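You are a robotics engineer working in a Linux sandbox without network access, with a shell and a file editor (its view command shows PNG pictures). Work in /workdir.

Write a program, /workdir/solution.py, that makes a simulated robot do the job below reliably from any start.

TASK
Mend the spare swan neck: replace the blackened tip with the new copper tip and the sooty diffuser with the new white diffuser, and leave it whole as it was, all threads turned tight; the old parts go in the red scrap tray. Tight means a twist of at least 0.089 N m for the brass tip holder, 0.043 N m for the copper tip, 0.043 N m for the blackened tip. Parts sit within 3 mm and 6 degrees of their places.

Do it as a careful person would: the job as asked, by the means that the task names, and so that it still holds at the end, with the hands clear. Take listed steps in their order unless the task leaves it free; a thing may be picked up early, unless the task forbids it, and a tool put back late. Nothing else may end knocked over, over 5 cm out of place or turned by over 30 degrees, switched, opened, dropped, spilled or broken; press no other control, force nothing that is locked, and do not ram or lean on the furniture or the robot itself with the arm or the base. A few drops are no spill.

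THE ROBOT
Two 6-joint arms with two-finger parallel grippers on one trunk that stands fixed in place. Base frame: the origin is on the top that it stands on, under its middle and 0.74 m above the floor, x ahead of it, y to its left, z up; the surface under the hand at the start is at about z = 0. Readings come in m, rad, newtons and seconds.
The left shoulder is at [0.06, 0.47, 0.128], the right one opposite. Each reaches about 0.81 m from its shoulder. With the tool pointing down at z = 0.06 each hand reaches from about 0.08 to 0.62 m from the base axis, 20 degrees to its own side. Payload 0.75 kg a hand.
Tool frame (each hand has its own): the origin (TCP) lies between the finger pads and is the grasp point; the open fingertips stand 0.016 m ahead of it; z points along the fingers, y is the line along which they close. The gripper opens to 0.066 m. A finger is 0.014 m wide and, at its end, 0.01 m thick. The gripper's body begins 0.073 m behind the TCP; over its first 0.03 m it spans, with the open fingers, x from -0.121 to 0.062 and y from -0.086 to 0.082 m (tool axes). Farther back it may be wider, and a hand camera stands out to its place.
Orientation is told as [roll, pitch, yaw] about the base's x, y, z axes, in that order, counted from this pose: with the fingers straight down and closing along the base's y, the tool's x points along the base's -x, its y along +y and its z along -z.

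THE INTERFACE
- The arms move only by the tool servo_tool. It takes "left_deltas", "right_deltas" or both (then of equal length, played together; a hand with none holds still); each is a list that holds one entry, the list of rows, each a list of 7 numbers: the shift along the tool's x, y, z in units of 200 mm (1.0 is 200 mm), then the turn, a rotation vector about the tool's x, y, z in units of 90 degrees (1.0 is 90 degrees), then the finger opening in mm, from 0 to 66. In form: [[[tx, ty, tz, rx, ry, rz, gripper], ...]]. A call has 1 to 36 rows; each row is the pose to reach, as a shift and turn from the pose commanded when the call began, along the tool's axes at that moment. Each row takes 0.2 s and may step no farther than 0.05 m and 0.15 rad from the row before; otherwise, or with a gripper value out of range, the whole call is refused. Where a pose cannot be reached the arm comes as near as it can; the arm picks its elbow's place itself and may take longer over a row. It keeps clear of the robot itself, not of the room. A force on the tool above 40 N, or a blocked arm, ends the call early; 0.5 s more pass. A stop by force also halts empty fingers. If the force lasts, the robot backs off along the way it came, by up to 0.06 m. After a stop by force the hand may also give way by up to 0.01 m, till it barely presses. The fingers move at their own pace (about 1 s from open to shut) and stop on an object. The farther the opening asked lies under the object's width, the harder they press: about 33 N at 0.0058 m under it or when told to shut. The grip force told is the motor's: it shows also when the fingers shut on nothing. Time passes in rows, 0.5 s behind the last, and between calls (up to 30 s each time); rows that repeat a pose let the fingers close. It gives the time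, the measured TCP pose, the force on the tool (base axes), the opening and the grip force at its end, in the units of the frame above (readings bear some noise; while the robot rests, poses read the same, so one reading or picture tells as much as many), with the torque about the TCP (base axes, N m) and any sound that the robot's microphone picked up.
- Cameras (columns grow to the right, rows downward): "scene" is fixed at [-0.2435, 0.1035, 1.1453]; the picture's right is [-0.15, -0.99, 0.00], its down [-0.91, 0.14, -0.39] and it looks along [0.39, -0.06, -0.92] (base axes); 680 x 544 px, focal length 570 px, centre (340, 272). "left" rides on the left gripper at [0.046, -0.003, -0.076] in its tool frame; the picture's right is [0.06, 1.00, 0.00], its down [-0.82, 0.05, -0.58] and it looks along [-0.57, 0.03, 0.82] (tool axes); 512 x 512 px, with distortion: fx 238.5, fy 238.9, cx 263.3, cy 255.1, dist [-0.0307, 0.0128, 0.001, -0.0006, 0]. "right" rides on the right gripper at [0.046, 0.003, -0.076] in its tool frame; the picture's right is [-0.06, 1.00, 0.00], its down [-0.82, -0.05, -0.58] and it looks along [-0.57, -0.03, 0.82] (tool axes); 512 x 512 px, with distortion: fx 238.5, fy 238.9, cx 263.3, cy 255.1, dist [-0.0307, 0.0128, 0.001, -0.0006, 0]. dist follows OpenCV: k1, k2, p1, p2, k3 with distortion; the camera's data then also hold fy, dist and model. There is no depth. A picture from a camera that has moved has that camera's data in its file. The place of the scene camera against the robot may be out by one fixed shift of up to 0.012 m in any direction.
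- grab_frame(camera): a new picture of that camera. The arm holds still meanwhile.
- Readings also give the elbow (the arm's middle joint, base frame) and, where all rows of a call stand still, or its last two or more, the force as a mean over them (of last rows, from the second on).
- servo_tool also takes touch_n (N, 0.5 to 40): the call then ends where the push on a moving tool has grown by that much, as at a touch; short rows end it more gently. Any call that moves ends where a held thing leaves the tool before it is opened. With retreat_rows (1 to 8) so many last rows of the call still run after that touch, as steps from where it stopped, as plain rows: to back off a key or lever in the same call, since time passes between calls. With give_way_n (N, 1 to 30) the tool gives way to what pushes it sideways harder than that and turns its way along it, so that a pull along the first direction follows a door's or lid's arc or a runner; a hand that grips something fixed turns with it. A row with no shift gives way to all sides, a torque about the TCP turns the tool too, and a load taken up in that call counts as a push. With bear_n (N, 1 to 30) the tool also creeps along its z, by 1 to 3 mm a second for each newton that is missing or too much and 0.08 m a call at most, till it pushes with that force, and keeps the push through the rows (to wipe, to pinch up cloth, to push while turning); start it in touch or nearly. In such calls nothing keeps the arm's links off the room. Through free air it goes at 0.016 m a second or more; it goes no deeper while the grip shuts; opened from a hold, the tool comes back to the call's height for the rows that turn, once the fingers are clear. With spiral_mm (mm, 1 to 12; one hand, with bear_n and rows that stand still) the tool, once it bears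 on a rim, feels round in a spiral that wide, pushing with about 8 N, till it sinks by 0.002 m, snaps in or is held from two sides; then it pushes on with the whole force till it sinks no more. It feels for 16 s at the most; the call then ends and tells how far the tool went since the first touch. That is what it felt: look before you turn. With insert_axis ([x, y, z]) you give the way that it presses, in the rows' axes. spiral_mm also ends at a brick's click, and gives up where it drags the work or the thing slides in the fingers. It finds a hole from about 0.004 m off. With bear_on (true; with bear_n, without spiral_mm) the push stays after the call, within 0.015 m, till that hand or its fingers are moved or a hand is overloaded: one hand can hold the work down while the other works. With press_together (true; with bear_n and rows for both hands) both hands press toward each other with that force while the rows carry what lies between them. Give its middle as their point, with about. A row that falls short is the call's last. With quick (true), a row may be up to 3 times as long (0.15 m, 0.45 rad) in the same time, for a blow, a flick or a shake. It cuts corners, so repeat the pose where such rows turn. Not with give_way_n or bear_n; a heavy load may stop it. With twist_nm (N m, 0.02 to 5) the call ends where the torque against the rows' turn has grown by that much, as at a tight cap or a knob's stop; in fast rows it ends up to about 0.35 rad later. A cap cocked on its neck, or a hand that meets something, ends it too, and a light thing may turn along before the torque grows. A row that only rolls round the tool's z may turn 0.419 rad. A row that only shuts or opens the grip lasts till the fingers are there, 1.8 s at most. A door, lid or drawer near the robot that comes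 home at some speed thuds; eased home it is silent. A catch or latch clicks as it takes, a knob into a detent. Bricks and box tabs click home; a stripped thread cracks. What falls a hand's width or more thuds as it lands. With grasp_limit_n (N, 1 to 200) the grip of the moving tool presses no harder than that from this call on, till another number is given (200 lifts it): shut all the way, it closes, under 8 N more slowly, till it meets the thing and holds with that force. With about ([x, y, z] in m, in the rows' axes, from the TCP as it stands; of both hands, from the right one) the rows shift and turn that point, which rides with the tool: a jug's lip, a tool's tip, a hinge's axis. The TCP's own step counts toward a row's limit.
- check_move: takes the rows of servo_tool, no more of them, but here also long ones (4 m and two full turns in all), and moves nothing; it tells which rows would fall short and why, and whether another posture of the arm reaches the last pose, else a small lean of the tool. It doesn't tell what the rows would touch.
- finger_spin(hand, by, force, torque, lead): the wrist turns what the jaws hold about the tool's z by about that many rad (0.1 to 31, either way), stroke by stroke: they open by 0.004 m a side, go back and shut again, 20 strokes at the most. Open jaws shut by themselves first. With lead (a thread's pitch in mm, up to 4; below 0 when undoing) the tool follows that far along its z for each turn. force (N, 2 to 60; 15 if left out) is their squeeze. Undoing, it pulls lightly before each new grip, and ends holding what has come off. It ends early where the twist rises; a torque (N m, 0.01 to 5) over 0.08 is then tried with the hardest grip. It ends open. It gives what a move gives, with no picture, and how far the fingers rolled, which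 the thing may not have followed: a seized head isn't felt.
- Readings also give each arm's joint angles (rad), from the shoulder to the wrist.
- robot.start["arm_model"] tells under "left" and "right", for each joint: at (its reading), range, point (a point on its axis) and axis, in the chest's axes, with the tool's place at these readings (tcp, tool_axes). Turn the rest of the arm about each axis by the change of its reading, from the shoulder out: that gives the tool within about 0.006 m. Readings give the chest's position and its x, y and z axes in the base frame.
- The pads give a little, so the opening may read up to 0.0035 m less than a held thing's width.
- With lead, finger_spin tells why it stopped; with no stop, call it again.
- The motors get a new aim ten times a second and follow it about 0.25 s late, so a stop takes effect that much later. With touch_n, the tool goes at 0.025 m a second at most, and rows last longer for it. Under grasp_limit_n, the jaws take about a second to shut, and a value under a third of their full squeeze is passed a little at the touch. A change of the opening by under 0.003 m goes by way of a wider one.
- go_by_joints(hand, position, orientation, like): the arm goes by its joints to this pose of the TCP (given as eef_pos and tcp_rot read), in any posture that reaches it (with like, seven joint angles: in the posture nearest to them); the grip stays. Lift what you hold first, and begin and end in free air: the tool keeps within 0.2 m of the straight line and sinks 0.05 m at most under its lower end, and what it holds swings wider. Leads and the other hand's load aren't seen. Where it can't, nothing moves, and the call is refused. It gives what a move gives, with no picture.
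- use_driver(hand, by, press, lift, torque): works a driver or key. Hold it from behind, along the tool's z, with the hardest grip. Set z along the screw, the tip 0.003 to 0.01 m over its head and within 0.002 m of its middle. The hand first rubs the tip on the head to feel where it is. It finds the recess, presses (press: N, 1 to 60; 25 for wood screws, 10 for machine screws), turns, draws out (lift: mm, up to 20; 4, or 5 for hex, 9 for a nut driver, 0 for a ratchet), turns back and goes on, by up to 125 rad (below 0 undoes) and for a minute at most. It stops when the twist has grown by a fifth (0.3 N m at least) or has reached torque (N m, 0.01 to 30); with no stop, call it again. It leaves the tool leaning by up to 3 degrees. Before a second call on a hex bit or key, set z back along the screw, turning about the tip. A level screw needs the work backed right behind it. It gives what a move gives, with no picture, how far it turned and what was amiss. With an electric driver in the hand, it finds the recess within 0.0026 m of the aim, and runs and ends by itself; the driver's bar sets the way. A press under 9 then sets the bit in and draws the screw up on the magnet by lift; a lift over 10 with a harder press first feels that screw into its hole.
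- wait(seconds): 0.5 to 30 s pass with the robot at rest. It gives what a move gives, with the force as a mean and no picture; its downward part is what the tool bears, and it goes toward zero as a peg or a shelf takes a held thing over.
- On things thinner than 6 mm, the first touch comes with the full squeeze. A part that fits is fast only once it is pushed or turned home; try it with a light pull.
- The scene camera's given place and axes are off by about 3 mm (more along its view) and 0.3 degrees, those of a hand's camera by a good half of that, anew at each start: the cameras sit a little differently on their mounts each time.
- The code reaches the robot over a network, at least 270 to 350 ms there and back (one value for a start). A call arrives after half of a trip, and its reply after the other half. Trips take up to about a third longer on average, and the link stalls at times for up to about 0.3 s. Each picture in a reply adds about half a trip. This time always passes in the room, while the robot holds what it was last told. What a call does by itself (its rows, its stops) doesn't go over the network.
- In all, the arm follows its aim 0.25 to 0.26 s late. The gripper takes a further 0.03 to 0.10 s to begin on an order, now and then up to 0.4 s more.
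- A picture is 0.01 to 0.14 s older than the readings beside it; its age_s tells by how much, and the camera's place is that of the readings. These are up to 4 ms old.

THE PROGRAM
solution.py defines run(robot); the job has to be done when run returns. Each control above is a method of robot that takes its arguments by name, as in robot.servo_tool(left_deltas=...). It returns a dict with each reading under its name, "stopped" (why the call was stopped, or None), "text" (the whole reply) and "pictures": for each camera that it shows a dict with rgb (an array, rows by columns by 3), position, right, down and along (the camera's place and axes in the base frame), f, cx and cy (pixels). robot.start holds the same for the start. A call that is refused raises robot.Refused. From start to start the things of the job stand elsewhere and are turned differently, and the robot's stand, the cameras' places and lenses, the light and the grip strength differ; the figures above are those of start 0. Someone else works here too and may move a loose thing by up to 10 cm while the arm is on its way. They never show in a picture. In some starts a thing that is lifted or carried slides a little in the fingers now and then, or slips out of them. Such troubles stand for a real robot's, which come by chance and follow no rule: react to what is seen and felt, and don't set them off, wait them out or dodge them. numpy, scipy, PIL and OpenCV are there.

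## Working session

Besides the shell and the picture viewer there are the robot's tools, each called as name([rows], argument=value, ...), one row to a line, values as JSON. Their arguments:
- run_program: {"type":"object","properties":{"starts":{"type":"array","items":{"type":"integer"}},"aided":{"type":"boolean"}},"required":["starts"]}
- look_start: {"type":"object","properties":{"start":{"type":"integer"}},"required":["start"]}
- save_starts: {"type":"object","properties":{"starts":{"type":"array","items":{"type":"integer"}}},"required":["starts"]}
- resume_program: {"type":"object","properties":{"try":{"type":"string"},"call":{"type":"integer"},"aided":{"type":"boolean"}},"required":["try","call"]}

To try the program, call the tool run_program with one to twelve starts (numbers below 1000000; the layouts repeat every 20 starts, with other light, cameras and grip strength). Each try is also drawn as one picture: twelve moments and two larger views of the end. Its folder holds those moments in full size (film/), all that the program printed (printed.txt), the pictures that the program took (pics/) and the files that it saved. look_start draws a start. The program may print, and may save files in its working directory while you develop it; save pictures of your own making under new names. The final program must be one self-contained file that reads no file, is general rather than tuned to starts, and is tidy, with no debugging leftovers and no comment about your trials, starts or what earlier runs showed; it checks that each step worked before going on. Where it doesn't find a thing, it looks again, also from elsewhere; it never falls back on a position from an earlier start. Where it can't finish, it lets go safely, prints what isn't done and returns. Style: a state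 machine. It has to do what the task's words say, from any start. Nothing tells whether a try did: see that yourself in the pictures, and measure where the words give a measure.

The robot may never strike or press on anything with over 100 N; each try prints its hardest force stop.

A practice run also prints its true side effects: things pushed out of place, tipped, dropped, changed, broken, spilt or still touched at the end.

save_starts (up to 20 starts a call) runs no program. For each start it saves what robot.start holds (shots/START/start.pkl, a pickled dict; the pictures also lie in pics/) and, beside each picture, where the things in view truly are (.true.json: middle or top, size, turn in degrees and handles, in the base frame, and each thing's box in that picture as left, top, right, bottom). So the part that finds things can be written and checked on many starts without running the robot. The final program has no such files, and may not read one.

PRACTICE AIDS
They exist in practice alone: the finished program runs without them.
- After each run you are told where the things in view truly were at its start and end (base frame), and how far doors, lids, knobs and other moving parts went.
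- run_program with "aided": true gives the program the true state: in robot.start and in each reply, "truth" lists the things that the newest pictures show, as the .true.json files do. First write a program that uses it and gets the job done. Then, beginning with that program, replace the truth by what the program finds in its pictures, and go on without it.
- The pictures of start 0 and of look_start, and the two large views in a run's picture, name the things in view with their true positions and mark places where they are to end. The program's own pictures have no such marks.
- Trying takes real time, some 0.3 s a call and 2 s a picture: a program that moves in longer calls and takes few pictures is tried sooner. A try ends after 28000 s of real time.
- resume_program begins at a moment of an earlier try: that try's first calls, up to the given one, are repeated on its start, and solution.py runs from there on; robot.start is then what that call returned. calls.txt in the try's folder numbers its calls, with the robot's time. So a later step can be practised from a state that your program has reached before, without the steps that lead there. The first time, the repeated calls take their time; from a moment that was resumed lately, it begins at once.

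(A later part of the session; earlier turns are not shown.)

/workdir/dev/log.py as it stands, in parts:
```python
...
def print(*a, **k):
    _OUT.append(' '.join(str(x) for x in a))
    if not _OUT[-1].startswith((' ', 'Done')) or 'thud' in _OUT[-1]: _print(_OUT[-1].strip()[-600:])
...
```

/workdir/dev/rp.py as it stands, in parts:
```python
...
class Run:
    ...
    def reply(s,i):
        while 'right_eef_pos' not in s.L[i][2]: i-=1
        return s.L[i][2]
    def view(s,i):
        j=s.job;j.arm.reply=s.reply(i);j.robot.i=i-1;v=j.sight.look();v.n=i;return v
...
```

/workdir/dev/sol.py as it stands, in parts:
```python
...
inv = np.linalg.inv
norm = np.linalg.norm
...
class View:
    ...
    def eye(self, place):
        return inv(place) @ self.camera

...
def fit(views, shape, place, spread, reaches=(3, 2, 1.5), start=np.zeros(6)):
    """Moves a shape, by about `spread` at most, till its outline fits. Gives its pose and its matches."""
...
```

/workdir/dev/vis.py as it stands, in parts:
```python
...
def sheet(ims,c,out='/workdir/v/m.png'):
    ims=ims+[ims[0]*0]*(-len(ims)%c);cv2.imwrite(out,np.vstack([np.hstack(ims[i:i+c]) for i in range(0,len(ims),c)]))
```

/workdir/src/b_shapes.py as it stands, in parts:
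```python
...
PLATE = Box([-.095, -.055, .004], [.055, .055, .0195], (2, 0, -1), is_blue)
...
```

```bash
cd /workdir && cat dev/build.py dev/log.py dev/rp.py dev/t26.py dev/t27.py dev/x1.py dev/vis.py dev/calls.py; ls runs | tr '\n' ' '
```

```text
import glob,sys
src=''.join(open(f).read() for f in sorted(glob.glob('/workdir/src/*.py'))).rstrip()+'\n'
open('/workdir/dev/sol.py','w').write(src)
if len(sys.argv)>1:
    open('/workdir/solution.py','w').write(src+''.join(open(f).read() for f in sys.argv[1:] if f!='final'))


# ---- dev wrapper
import pickle as _pk, traceback as _tb, time as _time
np.set_printoptions(precision=1, suppress=True, linewidth=200)
_LOG, _IMS, _J = [], [], []
_OUT, _print = [], print
def print(*a, **k):
    _OUT.append(' '.join(str(x) for x in a))
    if not _OUT[-1].startswith((' ', 'Done')) or 'thud' in _OUT[-1]: _print(_OUT[-1].strip()[-600:])
class _Rec:
    def __init__(s, r): s.r = r; s.start = r.start; s.Refused = r.Refused; _LOG.append(('start', {}, r.start))
    def __getattr__(s, n):
        def f(**kw):
            o = getattr(s.r, n)(**kw); _LOG.append((n, kw, o))
            for l in o['text'].split('\n'):
                if 'heard' in l or 'sound' in l: print('      [%d] %s' % (len(_LOG) - 1, l[:120]))
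            return o
        return f
def _crop(v, sh, P, text, size=320):
    eye = v.eye(P); px = v.outline(eye, sh)[1]
    c = (px.min(0) + px.max(0)) / 2; half = max(14, (px.max(0) - px.min(0)).max() * .65); k = size / (2 * half)
    M = np.array([[k, 0, -(c[0] - half) * k], [0, k, -(c[1] - half) * k]])
    im = cv2.warpAffine(np.clip(v.rgb[..., ::-1] * 200, 0, 255).astype(np.uint8), M, (size, size), flags=cv2.INTER_CUBIC)
    for q, s in zip(px, sample(v.clear, px)): cv2.circle(im, tuple((M @ np.r_[q, 1] * 16).astype(int)), 10, (0, 255, 0) if s > .9 else (0, 0, 255), -1, cv2.LINE_AA, 4)
    cv2.putText(im, text, (3, 16), 0, .5, (0, 255, 255), 1); _IMS.append(im)
_locate, _FITS = locate, []
def locate(views, shape, place, reach, tilt=0.):
    import sys
    P, share = _locate(views, shape, place, reach, tilt); who = sys._getframe(1).f_code.co_name
    if who != 'scan':
        d = (inv(place) @ P)
        print('    %s [%d] at %s moved %s tilt %s share %.2f' % (who, len(_LOG) - 1, P[:3, 3] * 1000, d[:3, 3] * 1000, np.degrees(P[:2, 2]), share))
        _FITS.append((who, [v.n for v in views], [v.camera for v in views], [n for n in ('TIP', 'HOLDER', 'DIFFUSER', 'SHROUD') if globals()[n] is shape] or [([n for n in ('NECK', 'TIP', 'HOLDER', 'DIFFUSER', 'SHROUD') if globals()[n] is s][0], h) for s, h in shape.layers], P, share, _J[0].sight.mount))
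        try: _crop(views[-1], shape, P, '%d %s %.2f' % (len(_LOG) - 1, who, share))
        except Exception as e: print('crop', e)
    return P, share
def _wrap(cls, name, after):
    f = getattr(cls, name)
    def g(s, *a, **k):
        n = len(_LOG); r = f(s, *a, **k); after(s, r, n); return r
    g.__name__ = name; setattr(cls, name, g)
def _truth():
    T = {}
    for n, kw, o in _LOG:
        for t in o.get('truth', []): T[t['name']] = t
    return ' '.join('%s%s/%d/%d' % (k[:5], np.round(np.array(t['centre']) * 1000).astype(int), t['yaw'], t['tilt']) for k, t in T.items() if 'centre' in t and 'tilt' in t and k[:4] not in ('neck', 'spar'))
_SNAP = {}
def _state(s, r, n):
    a = s.arm; _SNAP[len(_LOG) - 1] = _pk.dumps(([(p.site, p.place) for p in s.bench.parts], s.bench.neck, s.bench.board, s.bench.tray, a.chain.errors, s.sight.mount, len(s.plan), a.opening, a.command, a.least_width, getattr(r, '__name__', None)))
    print('  [%d] t=%.0f -> %s  tool %s w %.4f %s' % (len(_LOG) - 1, s.arm.reply['clock'], getattr(r, '__name__', r), s.arm.tool[:3, 3] * 1000, s.arm.width, _truth() if getattr(r, '__name__', '') in ('next_step', 'lift') else ''))
for _n in 'survey find grip_mounted grip_loose secure unscrew lift park scrap mount screw check recover stand_up'.split():
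    if hasattr(Job, _n): _wrap(Job, _n, _state)
_wrap(Job, 'tighten', lambda s, r, n: print('    tighten', r, ' '.join('%.0f' % (o['right_wrist_torque'][2] * 100) for _, _, o in _LOG[n:])))
_wrap(Job, 'lower', lambda s, r, n: print('    lower left %.1f calls %d' % (r * 1000, len(_LOG) - n), [bool(o['stopped']) for _, _, o in _LOG[n:]]))
_wrap(Job, 'comes_away', lambda s, r, n: print('    pull', r, [round(o['right_eef_pos'][2] * 1000, 1) for _, _, o in _LOG[n - 1:] if 'right_eef_pos' in o]))
_wrap(Arm, 'settle', lambda s, r, n: len(_LOG) - n > 5 and print('    settle', len(_LOG) - n))
_wrap(Sight, 'look', lambda s, r, n: setattr(r, 'n', len(_LOG) - 1))
_wrap(Sight, 'calibrate', lambda s, r, n: print('    errors', np.degrees(s.arm.chain.errors), r[0][:3, 3] * 1000, r[1][:3, 3] * 1000))
def _resume(rec):
    if 'RESUME' not in globals(): return None
    d, k = '/workdir/runs/%s/' % RESUME[0], RESUME[1]; snap = _pk.load(open(d + 'snap.pkl', 'rb')); now = rec.start
    _LOG[:] = _pk.load(open(d + 'log.pkl', 'rb'))[:k + 1]; rec.start = _LOG[0][2]; _SNAP.update({j: v for j, v in snap.items() if j <= k})
    if 'right_eef_pos' in now: _LOG[k] = _LOG[k][:2] + (now,)
    return _pk.loads(snap[k])
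def run(robot):
    rec = _Rec(robot); old = _resume(rec)
    job = Job(rec); _J.append(job)
    if old:
        parts, b.neck, b.board, b.tray, a.chain.errors, job.sight.mount, left, a.opening, a.command, a.least_width, name = (b := job.bench) and (a := job.arm) and old
        for part, (site, place) in zip(b.parts, parts): part.site, part.place = site, place
        job.plan = job.plan[len(job.plan) - left:]; job.surveyed = True
        a.reply = [o for _, _, o in _LOG if 'right_eef_pos' in o][-1]; job.survey = getattr(job, name, None)
    try: globals().get('main', Job.run)(job)
    except Exception: print(_tb.format_exc())
    print('cpu %.0f calls %d pics %d' % (_time.process_time(), len(_LOG), sum(n == 'grab_frame' for n, _, _ in _LOG)))
    open('detail.txt', 'w').write('\n'.join(_OUT) + '\n')
    _pk.dump(_SNAP, open('snap.pkl', 'wb')); _pk.dump((job.arm.chain.errors, job.sight.mount, job.bench.neck, job.bench.board, job.bench.tray), open('cal.pkl', 'wb'))
    _pk.dump(_LOG, open('log.pkl', 'wb')); _pk.dump(_FITS, open('fits.pkl', 'wb'))
    for k in range(0, len(_IMS), 24):
        ims = _IMS[k:k + 24]; ims += [ims[0] * 0] * (-len(ims) % 6)
        cv2.imwrite('fits%d.png' % (k // 24), np.vstack([np.hstack(ims[i:i + 6]) for i in range(0, len(ims), 6)]))
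from vis import *
import pickle,os,time,sys
np.set_printoptions(precision=2,suppress=True,linewidth=220)
LAY=pickle.load(open('/workdir/dev/layouts.pkl','rb'))
class Rep:
    Refused=KeyError
    def __init__(s,L): s.L=L;s.i=0;s.start=L[0][2]
    def __getattr__(s,n):
        def f(**kw):
            s.i+=1;assert s.L[s.i][0]==n,(s.i,n,s.L[s.i][0]);return s.L[s.i][2]
        return f
class Run:
    def __init__(s,name):
        d=f'/workdir/runs/{name}/';s.L=pickle.load(open(d+'log.pkl','rb'));s.job=j=Job(Rep(s.L));s.F=pickle.load(open(d+'fits.pkl','rb'))
        if not os.path.exists(d+'cal.pkl'):
            j.survey();pickle.dump((j.arm.chain.errors,j.sight.mount,j.bench.neck,j.bench.board,j.bench.tray),open(d+'cal.pkl','wb'))
        j.arm.chain.errors,j.sight.mount,j.bench.neck,j.bench.board,j.bench.tray=pickle.load(open(d+'cal.pkl','rb'))
        s.pics=[i for i,(n,_,_) in enumerate(s.L) if n=='grab_frame']
    def reply(s,i):
        while 'right_eef_pos' not in s.L[i][2]: i-=1
        return s.L[i][2]
    def view(s,i):
        j=s.job;j.arm.reply=s.reply(i);j.robot.i=i-1;v=j.sight.look();v.n=i;return v
    def truth(s,i):
        T={}
        for n,kw,o in s.L[:i+1]:
            for t in o.get('truth',[]): T[t['name']]=t
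        return T
    def show(s,ids,c=3,size=512):
        ims=[]
        for i in ids:
            im=cv2.resize(s.L[i][2]['pictures']['right']['rgb'][...,::-1].copy(),(size,size));cv2.putText(im,str(i),(5,20),0,.7,(0,255,255),2);ims.append(im)
        sheet(ims,c)
from rp import *
ims=[]
for s in map(int,sys.argv[2:]):
    R=Run(f'035_start{s}');b=R.job.bench;off=np.r_[(b.board[:2,3]-R.truth(999)['spares board']['centre'][:2]),-.002]
    part,name={'s':(b.shroud,'nickel gas shroud'),'t':(b.new_tip,'copper tip'),'d':(b.new_diffuser,'white diffuser')}[sys.argv[1]]
    T=R.truth(999)[name];c=np.array(T['centre'])+off;print(s,name,T['centre'],T['tilt'])
    for n in [i for i in R.pics if abs(R.reply(i)['right_width']-.066)<.002 and i>60][:6]:
        v=R.view(n);vis=sample(v.clear,v.project(v.camera,c)[None])[0]>.9
        tiles=b.ground(TABLE);mid=tiles[:,220];tiles=tiles[(norm(mid-v.camera[:3,3],axis=1)<.42)&(sample(v.clear,v.project(v.camera,mid))>0)]
        o='   %d vis %d d %.2f tiles %d'%(n,vis,norm(c-v.camera[:3,3]),len(tiles))
        for postures in ([np.eye(4)],[part.shape.lying(y) for y in np.arange(0,np.pi,np.pi/15)]):
            t=time.process_time();F=scan(v,part.shape,part.colour,tiles,postures);t=time.process_time()-t
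            ok=[norm(apply(P,UP*part.shape.top/2)-c)<.012 for P,_ in F]
            o+=' | %.1fs true %.2f false %.2f'%(t,max([f[1] for f,k in zip(F,ok) if k],default=0),max([f[1] for f,k in zip(F,ok) if not k],default=0))
            if any(ok) and T['tilt']==90 and len(postures)>1: P=max([f for f,k in zip(F,ok) if k],key=lambda f:f[1])[0];o+=' yaw %.0f'%np.degrees(np.arctan2(P[1,2],P[0,2]))
        print(o)
from rp import *
ims=[]
for s,n in ((14,97),(14,102),(18,90),(13,102),(13,111),(2,92),(4,95),(6,90)):
    R=Run(f'035_start{s}');v=R.view(n);im=np.clip(v.rgb[...,::-1]*200,0,255).astype(np.uint8)
    busy = cv2.morphologyEx(v.smooth, cv2.MORPH_GRADIENT, np.ones((13, 13))).max(2) > .1
    m=v.mask(is_steel)*busy>0;im[m]=im[m]*.6+np.array([0,100,0]);ims.append(im[:400,16:496])
sheet(ims,4)

def main(job):
    arm, b = job.arm, job.bench
    job.survey(); rng = np.random.default_rng(int(b.neck[0, 3] * 1e5))
    for part in (b.shroud, b.new_diffuser, b.new_tip):
        try:
            job.plan[0] = (part, job.park, '')
            state = job.find
            while state != job.park: state = state()
            job.travel(job.carrying(np.array([rng.uniform(.22, .28), rng.uniform(-.45, -.2), .2 if part is b.shroud else .12]), 0))
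            job.let_go(LOOSE); part.site = SCRAPPED
        except Trouble as t: print(t)
    arm.fingers(.066)
    for x, y, roll in [(.27, -.45, 0), (.27, -.3, .6), (.36, -.48, 1.5), (.2, -.2, -1.3), (.36, -.48, -1.5), (.22, -.2, 1.3)]:
        job.look_from(np.array([x, y, .26]), roll)
    for name in ('shroud', 'white', 'copper'):
        p = np.array([t['centre'] for _, _, o in _LOG for t in o.get('truth', []) if name in t['name']][-1])
        if p[2] < 0 or p[0] < .1 or (p[0] > .28 and p[1] > -.36): continue
        for roll in (1., -1.):
            arm.glide(arm.stance(job.above(p, .14 if p[1] < -.26 else .21), roll)); job.sight.look()
        arm.rise(.1)
    print(_truth())
from sol import *
def crop(v,eye,shapes,centre,half=60,size=480,matches=()):
    u=v.project(eye,np.array(centre,float)).round().astype(int);k=size/(2*half)
    M=np.array([[k,0,-(u[0]-half)*k+(k-1)/2],[0,k,-(u[1]-half)*k+(k-1)/2]])
    im=cv2.warpAffine(np.clip(v.rgb[...,::-1]*200,0,255).astype(np.uint8),M,(size,size),flags=cv2.INTER_CUBIC)
    for sh,P in shapes:
        for q in v.outline(inv(P)@eye,sh)[1]: cv2.circle(im,tuple((M@np.r_[q,1]*16).astype(int)),12,(0,255,0),-1,cv2.LINE_AA,4)
    for m in matches:
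        for q in m.pixels: cv2.circle(im,tuple((M@np.r_[q,1]*16).astype(int)),10,(255,0,255),-1,cv2.LINE_AA,4)
    return im
def sheet(ims,c,out='/workdir/v/m.png'):
    ims=ims+[ims[0]*0]*(-len(ims)%c);cv2.imwrite(out,np.vstack([np.hstack(ims[i:i+c]) for i in range(0,len(ims),c)]))
from rp import *
def calls(name,a,b):
    L=pickle.load(open(f'/workdir/runs/{name}/log.pkl','rb'))
    for i in range(a,min(b+1,len(L))):
        n,kw,o=L[i]
        if 'right_eef_pos' not in o: print(i,n);continue
        r=np.array(kw['right_deltas'][0]) if 'right_deltas' in kw else None
        print(i,n[:5],'' if r is None else '%2d rows %s'%(len(r),np.round(r[-1]*[200,200,200,90,90,90,1])),{k:v for k,v in kw.items() if k[-2:] in('_n','nm')} or '','t %.1f'%o['clock'],np.round(np.array(o['right_eef_pos'])*1000,1),'w %.4f g %.0f'%(o['right_width'],o['right_grip_force']),'F',o['right_ft_force'],(o['stopped'] or '')[-45:],[l for l in o['text'].split('\n') if 'heard' in l] or '')
if __name__=='__main__': calls(sys.argv[1],int(sys.argv[2]),int(sys.argv[3]))
002_start19 003_start0 004_start0 004_start2 005_start0 006_start2 007_start2 008_start2 009_start2 010_start2 011_start2 012_start2 013_start2 014_start2 015_start2 016_start2 017_start2 018_start0 018_start1 018_start2 018_start3 018_start4 018_start5 019_start0 019_start4 020_start2 021_start2 022_start2 023_start2 024_start2 025_start2 026_start2 027_start2 028_start2 029_start2 030_start1 030_start10 030_start11 030_start13 030_start14 030_start16 030_start19 030_start25 030_start3 030_start38 030_start7 030_start9 031_start2 032_start2 032_start4 032_start6 033_start0 033_start1 033_start10 033_start19 033_start3 033_start5 033_start7 033_start9 034_start1 035_start13 035_start14 035_start18 035_start2 035_start4 035_start6 
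```

View /workdir/start0/pics/000_scene.png

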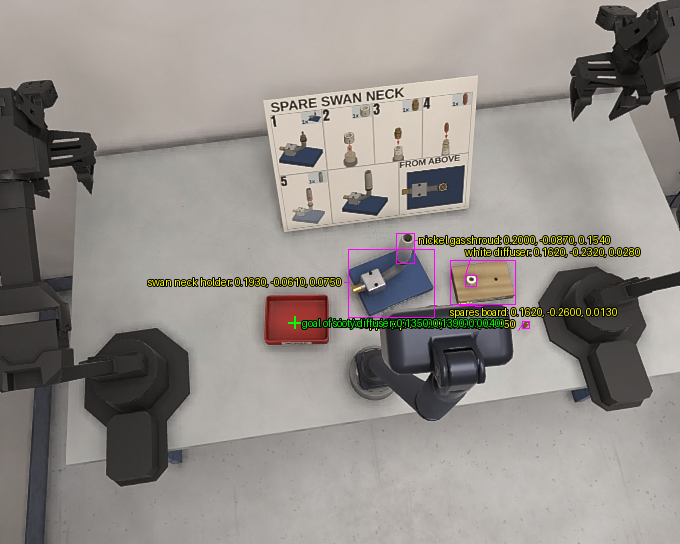

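```bash
cd /workdir && cut -c1-190 runs/033_start5/detail.txt | head -150; ls runs/033_start5 runs/033_start5/pics | head -30
```

```text
    errors [ 0.   1.2 -0.9 -3.4  0.9 -1.8 -1.5  1. ] [227.5 -86.5  -2.8] [ 137.2 -244.7   -3.4]
  [25] t=57 -> find  tool [ 123.6 -231.9  160.3] w 0.0656 
    track_neck [29] at [227.3 -86.9  -2.8] moved [-0.3 -0.2  0. ] tilt [0. 0.] share 0.85
  [29] t=78 -> grip_mounted  tool [226.4 -87.5 230.6] w 0.0496 
    track_neck [32] at [227.3 -86.6  -2.8] moved [-0.4 -0.3  0. ] tilt [0. 0.] share 0.89
  [34] t=87 -> lift  tool [227.4 -86.4 161.5] w 0.0271 swan [220 -56  75]/-85/0 white[ 143 -214   28]/-107/0 coppe[ 127 -135   15]/86/0 nicke[222 -82 154]/-85/0 black[222 -82 179]/-85/0 red 
      [36] heard: pop
    measure_held [37] at [226.5 -89.5 203.3] moved [-0.9 -0.   1.9] tilt [0.  0.8] share 0.74
  [37] t=93 -> park  tool [226.9 -87.9 254.4] w 0.0271 
    measure_held [41] at [ 270.8 -419.3   19. ] moved [-0.3 -0.   0.3] tilt [-0.1  0.1] share 0.60
    lower left 1.8 calls 2 [True, False]
    park [49] at [ 270.8 -419.6   -1.5] moved [ 0.  -0.4  0. ] tilt [0.  0.1] share 0.65
  [49] t=115 -> next_step  tool [ 272.3 -419.   108.5] w 0.0493 swan [220 -56  75]/-85/0 white[ 143 -214   28]/-107/0 coppe[ 127 -135   15]/86/0 nicke[ 271 -413   42]/-138/0 black[222 -82 17
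Done: take the shroud off
    track_neck [53] at [227.3 -86.9  -2.8] moved [-0.2 -0.3  0. ] tilt [-0.  0.] share 0.61
  [53] t=123 -> grip_mounted  tool [225.  -87.7 231.6] w 0.0498 
    track_neck [56] at [227.4 -86.9  -2.8] moved [ 0.1 -0.4  0. ] tilt [-0. -0.] share 0.60
  [59] t=134 -> secure  tool [227.1 -86.9 164.4] w 0.0138 
    tighten True 16 21
  [62] t=138 -> next_step  tool [227.1 -87.  164.5] w 0.0359 swan [220 -56  75]/-85/0 white[ 143 -214   28]/-107/0 coppe[ 127 -135   15]/86/0 nicke[ 271 -413   42]/-138/0 black[222 -82 179]/
Done: tighten the holder, so that it stays when the tip is undone
    track_neck [65] at [227.2 -87.2  -2.8] moved [-0.3 -0.2  0. ] tilt [-0.  0.] share 0.61
  [65] t=141 -> grip_mounted  tool [227.1 -87.2 229.4] w 0.0500 
    track_neck [68] at [227.1 -86.7  -2.8] moved [ 0.2 -0.1 -0. ] tilt [-0.  0.] share 0.62
  [72] t=157 -> unscrew  tool [227.3 -86.8 185.9] w 0.0084 
    pull False [192.9, 192.9, 192.9]
    pull True [193.5, 196.1]
  [96] t=241 -> lift  tool [226.1 -87.4 194.5] w 0.0086 swan [220 -56  75]/-85/0 white[ 143 -214   28]/-107/0 coppe[ 127 -135   15]/86/0 nicke[ 271 -413   42]/-138/0 black[222 -82 186]/91/0 
    measure_held [99] at [226.8 -86.9 185.8] moved [-0.2  0.  -2.5] tilt [-0.2 -0.2] share 0.51
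  [99] t=246 -> scrap  tool [226.6 -87.  213.3] w 0.0086 
    lower left -6.3 calls 2 [True, False]
  [111] t=277 -> next_step  tool [201.6 -20.6 249.7] w 0.0195 swan [220 -56  75]/-85/0 white[ 143 -214   28]/-107/0 coppe[ 127 -135   15]/86/0 nicke[ 271 -413   42]/-138/0 black[145 124   9]
Done: scrap the blackened tip
    track_neck [114] at [227.4 -87.2  -2.8] moved [ 0.2 -0.2  0. ] tilt [-0. -0.] share 0.68
  [114] t=284 -> grip_mounted  tool [227.6 -87.6 232.2] w 0.0504 
    track_neck [117] at [227.4 -86.2  -2.8] moved [-0.2 -0.3 -0. ] tilt [-0.  0.] share 0.67
  [123] t=303 -> unscrew  tool [227.4 -86.5 164.4] w 0.0144 
    pull False [173.1, 173.2, 173.1]
    pull True [173.5, 176.3]
  [151] t=394 -> lift  tool [228.7 -86.5 174.7] w 0.0138 swan [220 -56  75]/-85/0 white[ 143 -214   28]/-107/0 coppe[ 127 -135   15]/86/0 nicke[ 271 -413   42]/-138/0 black[145 124   9]/-12/
    measure_held [154] at [228.4 -87.3 169.4] moved [ 0.2 -0.  -2.5] tilt [-0.3 -0.1] share 0.70
  [154] t=398 -> park  tool [228.5 -87.3 194.9] w 0.0138 
    measure_held [158] at [ 269.6 -537.9   13.1] moved [ 0.4 -0.  -0.5] tilt [ 0.4 -0.2] share 0.74
    settle 6
    lower left -1.0 calls 2 [True, False]
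    park [169] at [ 271.  -539.7   -4.2] moved [-0.2  0.1  0. ] tilt [-0.2  0.1] share 0.86
  [169] t=430 -> next_step  tool [ 270.7 -540.2   54.4] w 0.0357 swan [220 -56  75]/-85/0 white[ 143 -214   28]/-107/0 coppe[ 127 -135   15]/86/0 nicke[ 271 -413   42]/-138/0 black[145 124  
Done: take the holder off
    track_neck [173] at [227.6 -87.1  -2.8] moved [-0.2 -0.2  0. ] tilt [-0.  0.] share 0.66
  [173] t=439 -> grip_mounted  tool [226.2 -88.7 232.7] w 0.0498 
    track_neck [176] at [227.6 -86.6  -2.8] moved [-0.3 -0.  -0. ] tilt [-0.  0.] share 0.69
  [179] t=450 -> lift  tool [227.6 -86.5 145. ] w 0.0182 swan [220 -56  75]/-85/0 white[ 143 -214   28]/-107/0 coppe[ 127 -135   15]/86/0 nicke[ 271 -413   42]/-138/0 black[145 124   9]/-12/
    measure_held [182] at [228.4 -86.9 155.9] moved [ 0.5 -0.  -1.8] tilt [-0.   0.3] share 0.81
  [182] t=455 -> scrap  tool [228.2 -87.2 176.7] w 0.0182 
    lower left -1.7 calls 2 [True, False]
  [194] t=484 -> next_step  tool [200.2 -22.4 251.8] w 0.0295 swan [220 -56  75]/-85/0 white[ 143 -214   28]/-107/0 coppe[ 127 -135   15]/86/0 nicke[ 271 -413   42]/-138/0 black[143 127   9]
Done: scrap the sooty diffuser
    find [201] at [ 145.7 -217.6   16. ] moved [ 0.5  0.3 -0.6] tilt [ 0. -1.] share 0.80
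  [201] t=504 -> grip_loose  tool [ 145.9 -218.2  139.6] w 0.0505 
    grip_loose [207] at [ 145.8 -216.6   16. ] moved [1.  0.2 0. ] tilt [ 0. -1.] share 0.73
  [211] t=523 -> lift  tool [ 146.4 -216.7   35.4] w 0.0185 swan [220 -56  75]/-85/0 white[ 143 -215   28]/-107/0 coppe[ 127 -135   15]/86/0 nicke[ 271 -413   42]/-138/0 black[143 127   9]/-
    measure_held [214] at [ 144.9 -219.8   40.6] moved [-0.1  0.  -0.2] tilt [-0.4 -0.5] share 0.68
  [214] t=528 -> mount  tool [ 144.9 -219.5   60.2] w 0.0185 
    measure_held [217] at [225.6 -87.  212.1] moved [ 0.1 -0.  -0.1] tilt [0.  0.1] share 0.68
    track_neck [217] at [227.8 -87.   -2.8] moved [-0.1 -0.1 -0. ] tilt [-0.  0.] share 0.72
    measure_held [222] at [227.1 -87.  157.1] moved [-0.3 -0.   0.4] tilt [-0. -0.] share 0.80
    track_neck [222] at [227.8 -86.9  -2.8] moved [-0.5  0.1  0. ] tilt [0. 0.] share 0.73
    measure_held [228] at [227.1 -86.5 151.4] moved [-0.  -0.   0.1] tilt [ 0.1 -0.1] share 0.84
    track_neck [228] at [227.5 -86.7  -2.8] moved [-0.4  0.   0. ] tilt [0. 0.] share 0.69
    lower left -0.6 calls 2 [True, False]
  [232] t=564 -> check  tool [228.  -86.5 144.2] w 0.0406 
    track_neck [236] at [227.4 -86.5  -2.8] moved [ 0.1 -0.4  0. ] tilt [ 0. -0.] share 0.48
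    check [236] at [227.3 -87.3 124.7] moved [-0.1 -0.7 -0.4] tilt [ 0. -0.] share 0.59
  [236] t=573 -> next_step  tool [228.1 -86.1 171.6] w 0.0406 swan [220 -56  75]/-85/0 white[222 -83 136]/-112/0 coppe[ 127 -135   15]/86/0 nicke[ 271 -413   42]/-138/0 black[143 127   9]/-1
Done: fit the white diffuser
    find [245] at [ 270.4 -539.7   -5.9] moved [ 1.  -0.7 -2.6] tilt [ 0.9 -0.4] share 0.90
  [245] t=598 -> grip_loose  tool [ 269.1 -539.   140.4] w 0.0502 
    grip_loose [251] at [ 270.9 -540.4   -6. ] moved [ 0.8 -0.5  0. ] tilt [ 0.9 -0.4] share 0.82
  [257] t=622 -> lift  tool [ 271.1 -540.2   16.6] w 0.0138 swan [220 -56  75]/-85/0 white[222 -83 136]/-112/0 coppe[ 127 -135   15]/86/0 nicke[ 271 -413   42]/-138/0 black[143 127   9]/-18/
    measure_held [260] at [ 270.2 -541.7   19.5] moved [-0.2 -0.   1.3] tilt [ 0.4 -0.6] share 0.81
  [260] t=627 -> mount  tool [ 270.3 -541.8   40.7] w 0.0138 
    measure_held [264] at [227.2 -89.  214. ] moved [-0.   0.   0.2] tilt [ 0.  -0.2] share 0.79
    track_neck [264] at [227.3 -87.3  -2.8] moved [ 0.7 -0.8  0. ] tilt [ 0. -0.] share 0.63
    measure_held [269] at [227.3 -87.7 157.3] moved [-0.3  0.   0.4] tilt [ 0. -0.] share 0.67
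    track_neck [269] at [227.4 -87.   -2.8] moved [ 0.4 -0.7  0. ] tilt [ 0. -0.] share 0.49
    measure_held [275] at [227.5 -86.7 151.3] moved [-0.2  0.   0.2] tilt [-0.2 -0.1] share 0.63
    track_neck [275] at [227.3 -86.9  -2.8] moved [ 0.4 -0.8  0. ] tilt [ 0. -0.] share 0.53
    lower left 0.3 calls 2 [True, False]
  [279] t=668 -> screw  tool [227.4 -87.1 167.2] w 0.0138 
    pull False [167.5, 167.5, 167.5]
    tighten False 2 4 3 3
    tighten True 5 5 2 0 3 0 7 3 4 5 2 4 -3 0 2 2 3 0 4 0 4 1 5 1 5 0 -2 1 0 0 3 2 0 2 0 2 9 4 11 12 15 21
  [347] t=795 -> check  tool [227.7 -86.9 161.7] w 0.0360 
    track_neck [351] at [227.3 -87.3  -2.8] moved [-0.2 -0.3 -0. ] tilt [-0. -0.] share 0.63
    check [351] at [227.4 -87.  140.3] moved [ 0.   0.3 -0.8] tilt [-0. -0.] share 0.81
  [351] t=804 -> next_step  tool [227.6 -86.6 193.9] w 0.0360 swan [220 -56  75]/-85/0 white[222 -83 136]/-113/0 coppe[ 127 -135   15]/86/0 nicke[ 271 -413   42]/-138/0 black[143 127   9]/-1
Done: screw the holder on
    find [359] at [ 131.3 -138.1   -2.4] moved [-0.4 -0.3  1. ] tilt [-0.3  0.2] share 0.97
  [359] t=820 -> grip_loose  tool [ 133.3 -137.9  142.4] w 0.0496 
    grip_loose [365] at [ 131.2 -137.6   -2.4] moved [-0.2  0.4 -0. ] tilt [-0.3  0.2] share 0.82
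  [369] t=839 -> lift  tool [ 131.  -137.3   23.8] w 0.0086 swan [220 -56  75]/-85/0 white[222 -83 136]/-113/0 coppe[ 127 -135   15]/86/0 nicke[ 271 -413   42]/-138/0 black[143 127   9]/-18/
    measure_held [372] at [ 131.2 -136.9   24.6] moved [-0.  -0.  -0.4] tilt [-0.3  0.3] share 0.71
  [372] t=844 -> mount  tool [ 131.1 -136.7   51.2] w 0.0086 
    measure_held [375] at [227.1 -87.3 210.5] moved [ 0.4  0.  -1. ] tilt [0.1 0.1] share 0.59
    track_neck [375] at [227.4 -87.1  -2.8] moved [ 0.2 -0.5 -0. ] tilt [0. 0.] share 0.62
    measure_held [380] at [227.5 -87.5 177.3] moved [ 0.1  0.  -0.1] tilt [-0.1 -0. ] share 0.47
    track_neck [380] at [227.3 -87.3  -2.8] moved [ 0.3 -0.8 -0. ] tilt [ 0. -0.] share 0.59
    settle 7
    measure_held [388] at [227.9 -87.2 170.4] moved [-0.   0.   0.3] tilt [-0.  -0.1] share 0.51
    track_neck [388] at [226.9 -87.5  -2.8] moved [ 0.2 -0.9  0. ] tilt [ 0. -0.] share 0.56
    settle 6
    lower left -0.1 calls 2 [True, False]
  [396] t=885 -> screw  tool [227.8 -87.  192.5] w 0.0086 
    pull False [193.4, 193.4, 193.4]
    tighten False 4 2 1 6
    tighten True 4 -2 -2 -1 -1 1 4 4 0 2 1 4 2 -2 5 0 3 -1 0 0 2 2 2 0 5 -1 0 2 6 13
  [452] t=996 -> check  tool [227.4 -86.7 188.6] w 0.0303 
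    track_neck [456] at [227.6 -87.2  -2.8] moved [-0.2 -0.5 -0. ] tilt [-0. -0.] share 0.66
    check [456] at [227.5 -87.3 160.8] moved [-0.1 -0.1 -0.4] tilt [ 0. -0.] share 0.81
  [456] t=1005 -> next_step  tool [227.2 -87.8 217.9] w 0.0303 swan [220 -56  75]/-85/0 white[222 -83 136]/-113/0 coppe[222 -83 179]/112/0 nicke[ 271 -413   42]/-138/0 black[143 127   9]/-18
Done: screw the copper tip in
    find [466] at [ 270.3 -418.9   -3.4] moved [-0.5  0.8  0. ] tilt [ 0.8 -0.1] share 0.71
  [466] t=1036 -> grip_loose  tool [ 271.2 -419.9  139.3] w 0.0504 
    grip_loose [472] at [ 270.4 -419.3   -3.4] moved [ 0.1 -0.3  0. ] tilt [ 0.8 -0.1] share 0.62
  [477] t=1057 -> lift  tool [ 271.6 -419.    50.3] w 0.0271 swan [220 -56  75]/-85/0 white[222 -83 136]/-113/0 coppe[222 -83 179]/112/0 nicke[ 271 -412   42]/-138/0 black[143 127   9]/-18/9
    measure_held [480] at [ 268.4 -418.8   23.4] moved [-0.6 -0.   1.6] tilt [1.1 0.4] share 0.65
  [480] t=1062 -> mount  tool [ 270.4 -418.1   75.4] w 0.0271 
    measure_held [483] at [227.  -87.2 211.9] moved [ 0.3 -0.  -0.2] tilt [0.1 0.3] share 0.90
    track_neck [483] at [227.4 -87.9  -2.8] moved [ 0.5 -0.7 -0. ] tilt [-0. -0.] share 0.59
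    settle 7
    measure_held [491] at [227.8 -87.3 200.5] moved [ 0. -0. -0.] tilt [0.  0.2] share 0.88
    track_neck [491] at [227.7 -87.5  -2.8] moved [-0.2 -0.2 -0. ] tilt [-0. -0.] share 0.62
    measure_held [494] at [227.5 -88.  144.6] moved [-0.3 -0.   0.2] tilt [0.  0.2] share 0.83
    track_neck [494] at [223.9 -94.4  -2.8] moved [ 6.6 -4.7 -0. ] tilt [-0. -0.] share 0.22
    track_neck [494] at [220.  -52.3  -2.8] moved [-4.3  5.9 -0. ] tilt [-0.  0.] share 0.08
    track_neck [494] at [223.9 -94.4  -2.8] moved [ 6.7 -4.3 -0. ] tilt [-0. -0.] share 0.23
mount: the neck has moved
  [494] t=1087 -> give_up  tool [227.9 -87.  196.7] w 0.0271 
Not done: push the shroud on
cpu 49 calls 498 pics 73
runs/033_start5:
cal.pkl
calls.txt
detail.txt
film
film.png
fits.pkl
fits0.png
fits1.png
fits2.png
keys.pkl
log.pkl
pics
printed.txt
snap.pkl
solution.py

runs/033_start5/pics:
000_left.json
000_left.png
000_right.json
000_right.png
000_scene.json
000_scene.png
005_right.json
005_right.png
007_right.json
007_right.png
008_right.json
008_right.png
```

```bash
cd /workdir && python3 dev/build.py && cat > dev/t28.py <<'E'
from rp import *
for name in sys.argv[1:]:
    R=Run(name);o=[]
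    for who,ns,cams,sh,P,share,mount in R.F:
        if who!='track_neck': continue
        v=R.view(ns[0])
        plate,(m,)=fit([v],PLATE,P,[.002,.002,0,0,0,.1],(5,3,2))
        d=inv(P)@plate
        o.append('%d:%.2f/%.2f/%.0f,%.0f'%(ns[0],share,m.share(v.eye(plate)),norm(d[:2,3])*1e3,np.degrees(np.arctan2(d[1,0],d[0,0]))))
    print(name,' '.join(o))
E
cd dev && python3 t28.py 033_start0 033_start1 033_start5 033_start7 033_start9 033_start10 033_start19 032_start4 032_start6 2>&1 | tail -20
cat > t29.py <<'E'
from rp import *
ims=[]
for name in ('033_start5','033_start0','033_start9'):
    R=Run(name);ids=[i for i in R.pics if R.reply(i)['right_eef_pos'][1]>-.045 and i>60][:4]
    for i in ids:
        im=R.L[i][2]['pictures']['right']['rgb'][...,::-1].copy();cv2.putText(im,str(i),(5,20),0,.7,(0,255,255),2);ims.append(cv2.resize(im,(400,400)))
sheet(ims,4)
E
python3 t29.py
```

```text
033_start0 29:0.88/0.80/1,-0 32:0.82/0.76/0,-0 56:0.64/0.91/0,-0 59:0.61/0.96/0,-0 71:0.64/0.91/1,0 74:0.65/0.93/1,0 130:0.63/0.91/1,-0 133:0.75/0.88/0,0 184:0.72/0.92/0,-0 187:0.73/0.97/0,0 232:0.69/0.86/0,-0 235:0.66/0.85/0,-0 239:0.65/0.85/0,-0 247:0.63/0.86/0,-0 271:0.58/0.89/1,0 276:0.55/0.87/1,-0 279:0.51/0.87/1,0
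033_start1 29:0.89/0.81/1,-0 32:0.83/0.79/1,-0
033_start5 29:0.85/0.81/0,0 32:0.89/0.74/0,-0 53:0.61/0.91/0,0 56:0.60/0.92/0,-0 65:0.61/0.91/0,-0 68:0.62/0.94/0,-0 114:0.68/0.91/0,-0 117:0.67/0.89/0,-0 173:0.66/0.91/0,-0 176:0.69/0.95/0,0 217:0.72/0.86/0,-0 222:0.73/0.87/1,-0 228:0.69/0.88/0,-0 236:0.48/0.79/0,0 264:0.63/0.95/1,0 269:0.49/0.90/1,0 275:0.53/0.89/1,0 351:0.63/0.86/0,0 375:0.62/0.93/1,0 380:0.59/0.91/1,0 388:0.56/0.91/1,0 456:0.66/0.91/1,0 483:0.59/0.74/1,-0 491:0.62/0.76/0,0 494:0.22/0.80/8,-0 494:0.08/0.80/7,0 494:0.23/0.80/8,-0
033_start7 29:0.89/0.79/0,-0 32:0.90/0.75/0,-0 56:0.68/0.91/0,-0 59:0.66/0.96/0,0 68:0.62/0.91/1,-0 71:0.65/0.91/1,0 120:0.68/0.91/0,-0 123:0.68/0.87/1,-0 181:0.70/0.91/0,-0 184:0.70/0.94/0,-0 224:0.78/0.86/0,-0 228:0.65/0.84/0,-0 230:0.72/0.87/0,0 238:0.56/0.81/0,0 263:0.62/0.88/0,-0 268:0.49/0.88/0,-0 273:0.57/0.86/0,-0 340:0.57/0.89/0,0 401:0.59/0.90/0,0 405:0.54/0.89/0,0 408:0.49/0.89/0,0 471:0.66/0.95/0,-0
033_start9 29:0.92/0.93/0,-0 32:0.92/0.90/0,0 53:0.67/0.91/0,-0 56:0.66/0.93/0,0 65:0.70/0.91/0,0 68:0.65/0.90/0,0 112:0.61/0.91/1,-0 115:0.63/0.84/0,-0 166:0.70/0.91/0,-0 169:0.71/0.89/0,-0 211:0.36/0.88/4,0 211:0.42/0.59/5,-0 215:0.28/0.63/4,-0 215:0.24/0.64/3,-0 215:0.28/0.63/4,-0
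033_start10 29:0.88/0.85/0,-0 32:0.86/0.79/0,0 52:0.59/0.91/1,0 55:0.58/0.95/1,-0 66:0.64/0.91/0,-0 69:0.63/0.92/1,0 124:0.59/0.91/1,-0 127:0.71/0.88/1,0 176:0.72/0.91/0,-0 179:0.69/0.92/0,-0
033_start19 29:0.92/0.92/0,0 32:0.91/0.88/0,0
032_start4 29:0.89/0.79/0,-0 32:0.79/0.78/1,0 55:0.62/0.88/0,0 58:0.63/0.91/0,0 67:0.68/0.88/0,-0 70:0.65/0.94/1,0 114:0.63/0.91/1,-0 117:0.74/0.89/0,-0 168:0.70/0.91/0,0 171:0.71/0.93/0,-0
032_start6 29:0.92/0.79/0,-0 32:0.92/0.78/0,-0 56:0.66/0.85/0,0 59:0.67/0.90/0,-0 69:0.65/0.85/0,-0 72:0.66/0.92/0,-0 116:0.60/0.86/1,-0 119:0.70/0.88/0,-0 168:0.76/0.91/0,0 171:0.72/0.83/0,-0 213:0.66/0.91/0,-0 218:0.72/0.80/0,-0 221:0.73/0.80/0,0 230:0.63/0.89/0,-0 255:0.61/0.93/0,-0 259:0.61/0.83/0,-0 263:0.61/0.85/0,-0 334:0.68/0.91/0,0 361:0.61/0.92/1,-0 366:0.57/0.91/1,0 371:0.55/0.88/0,-0 439:0.66/0.96/1,0
```

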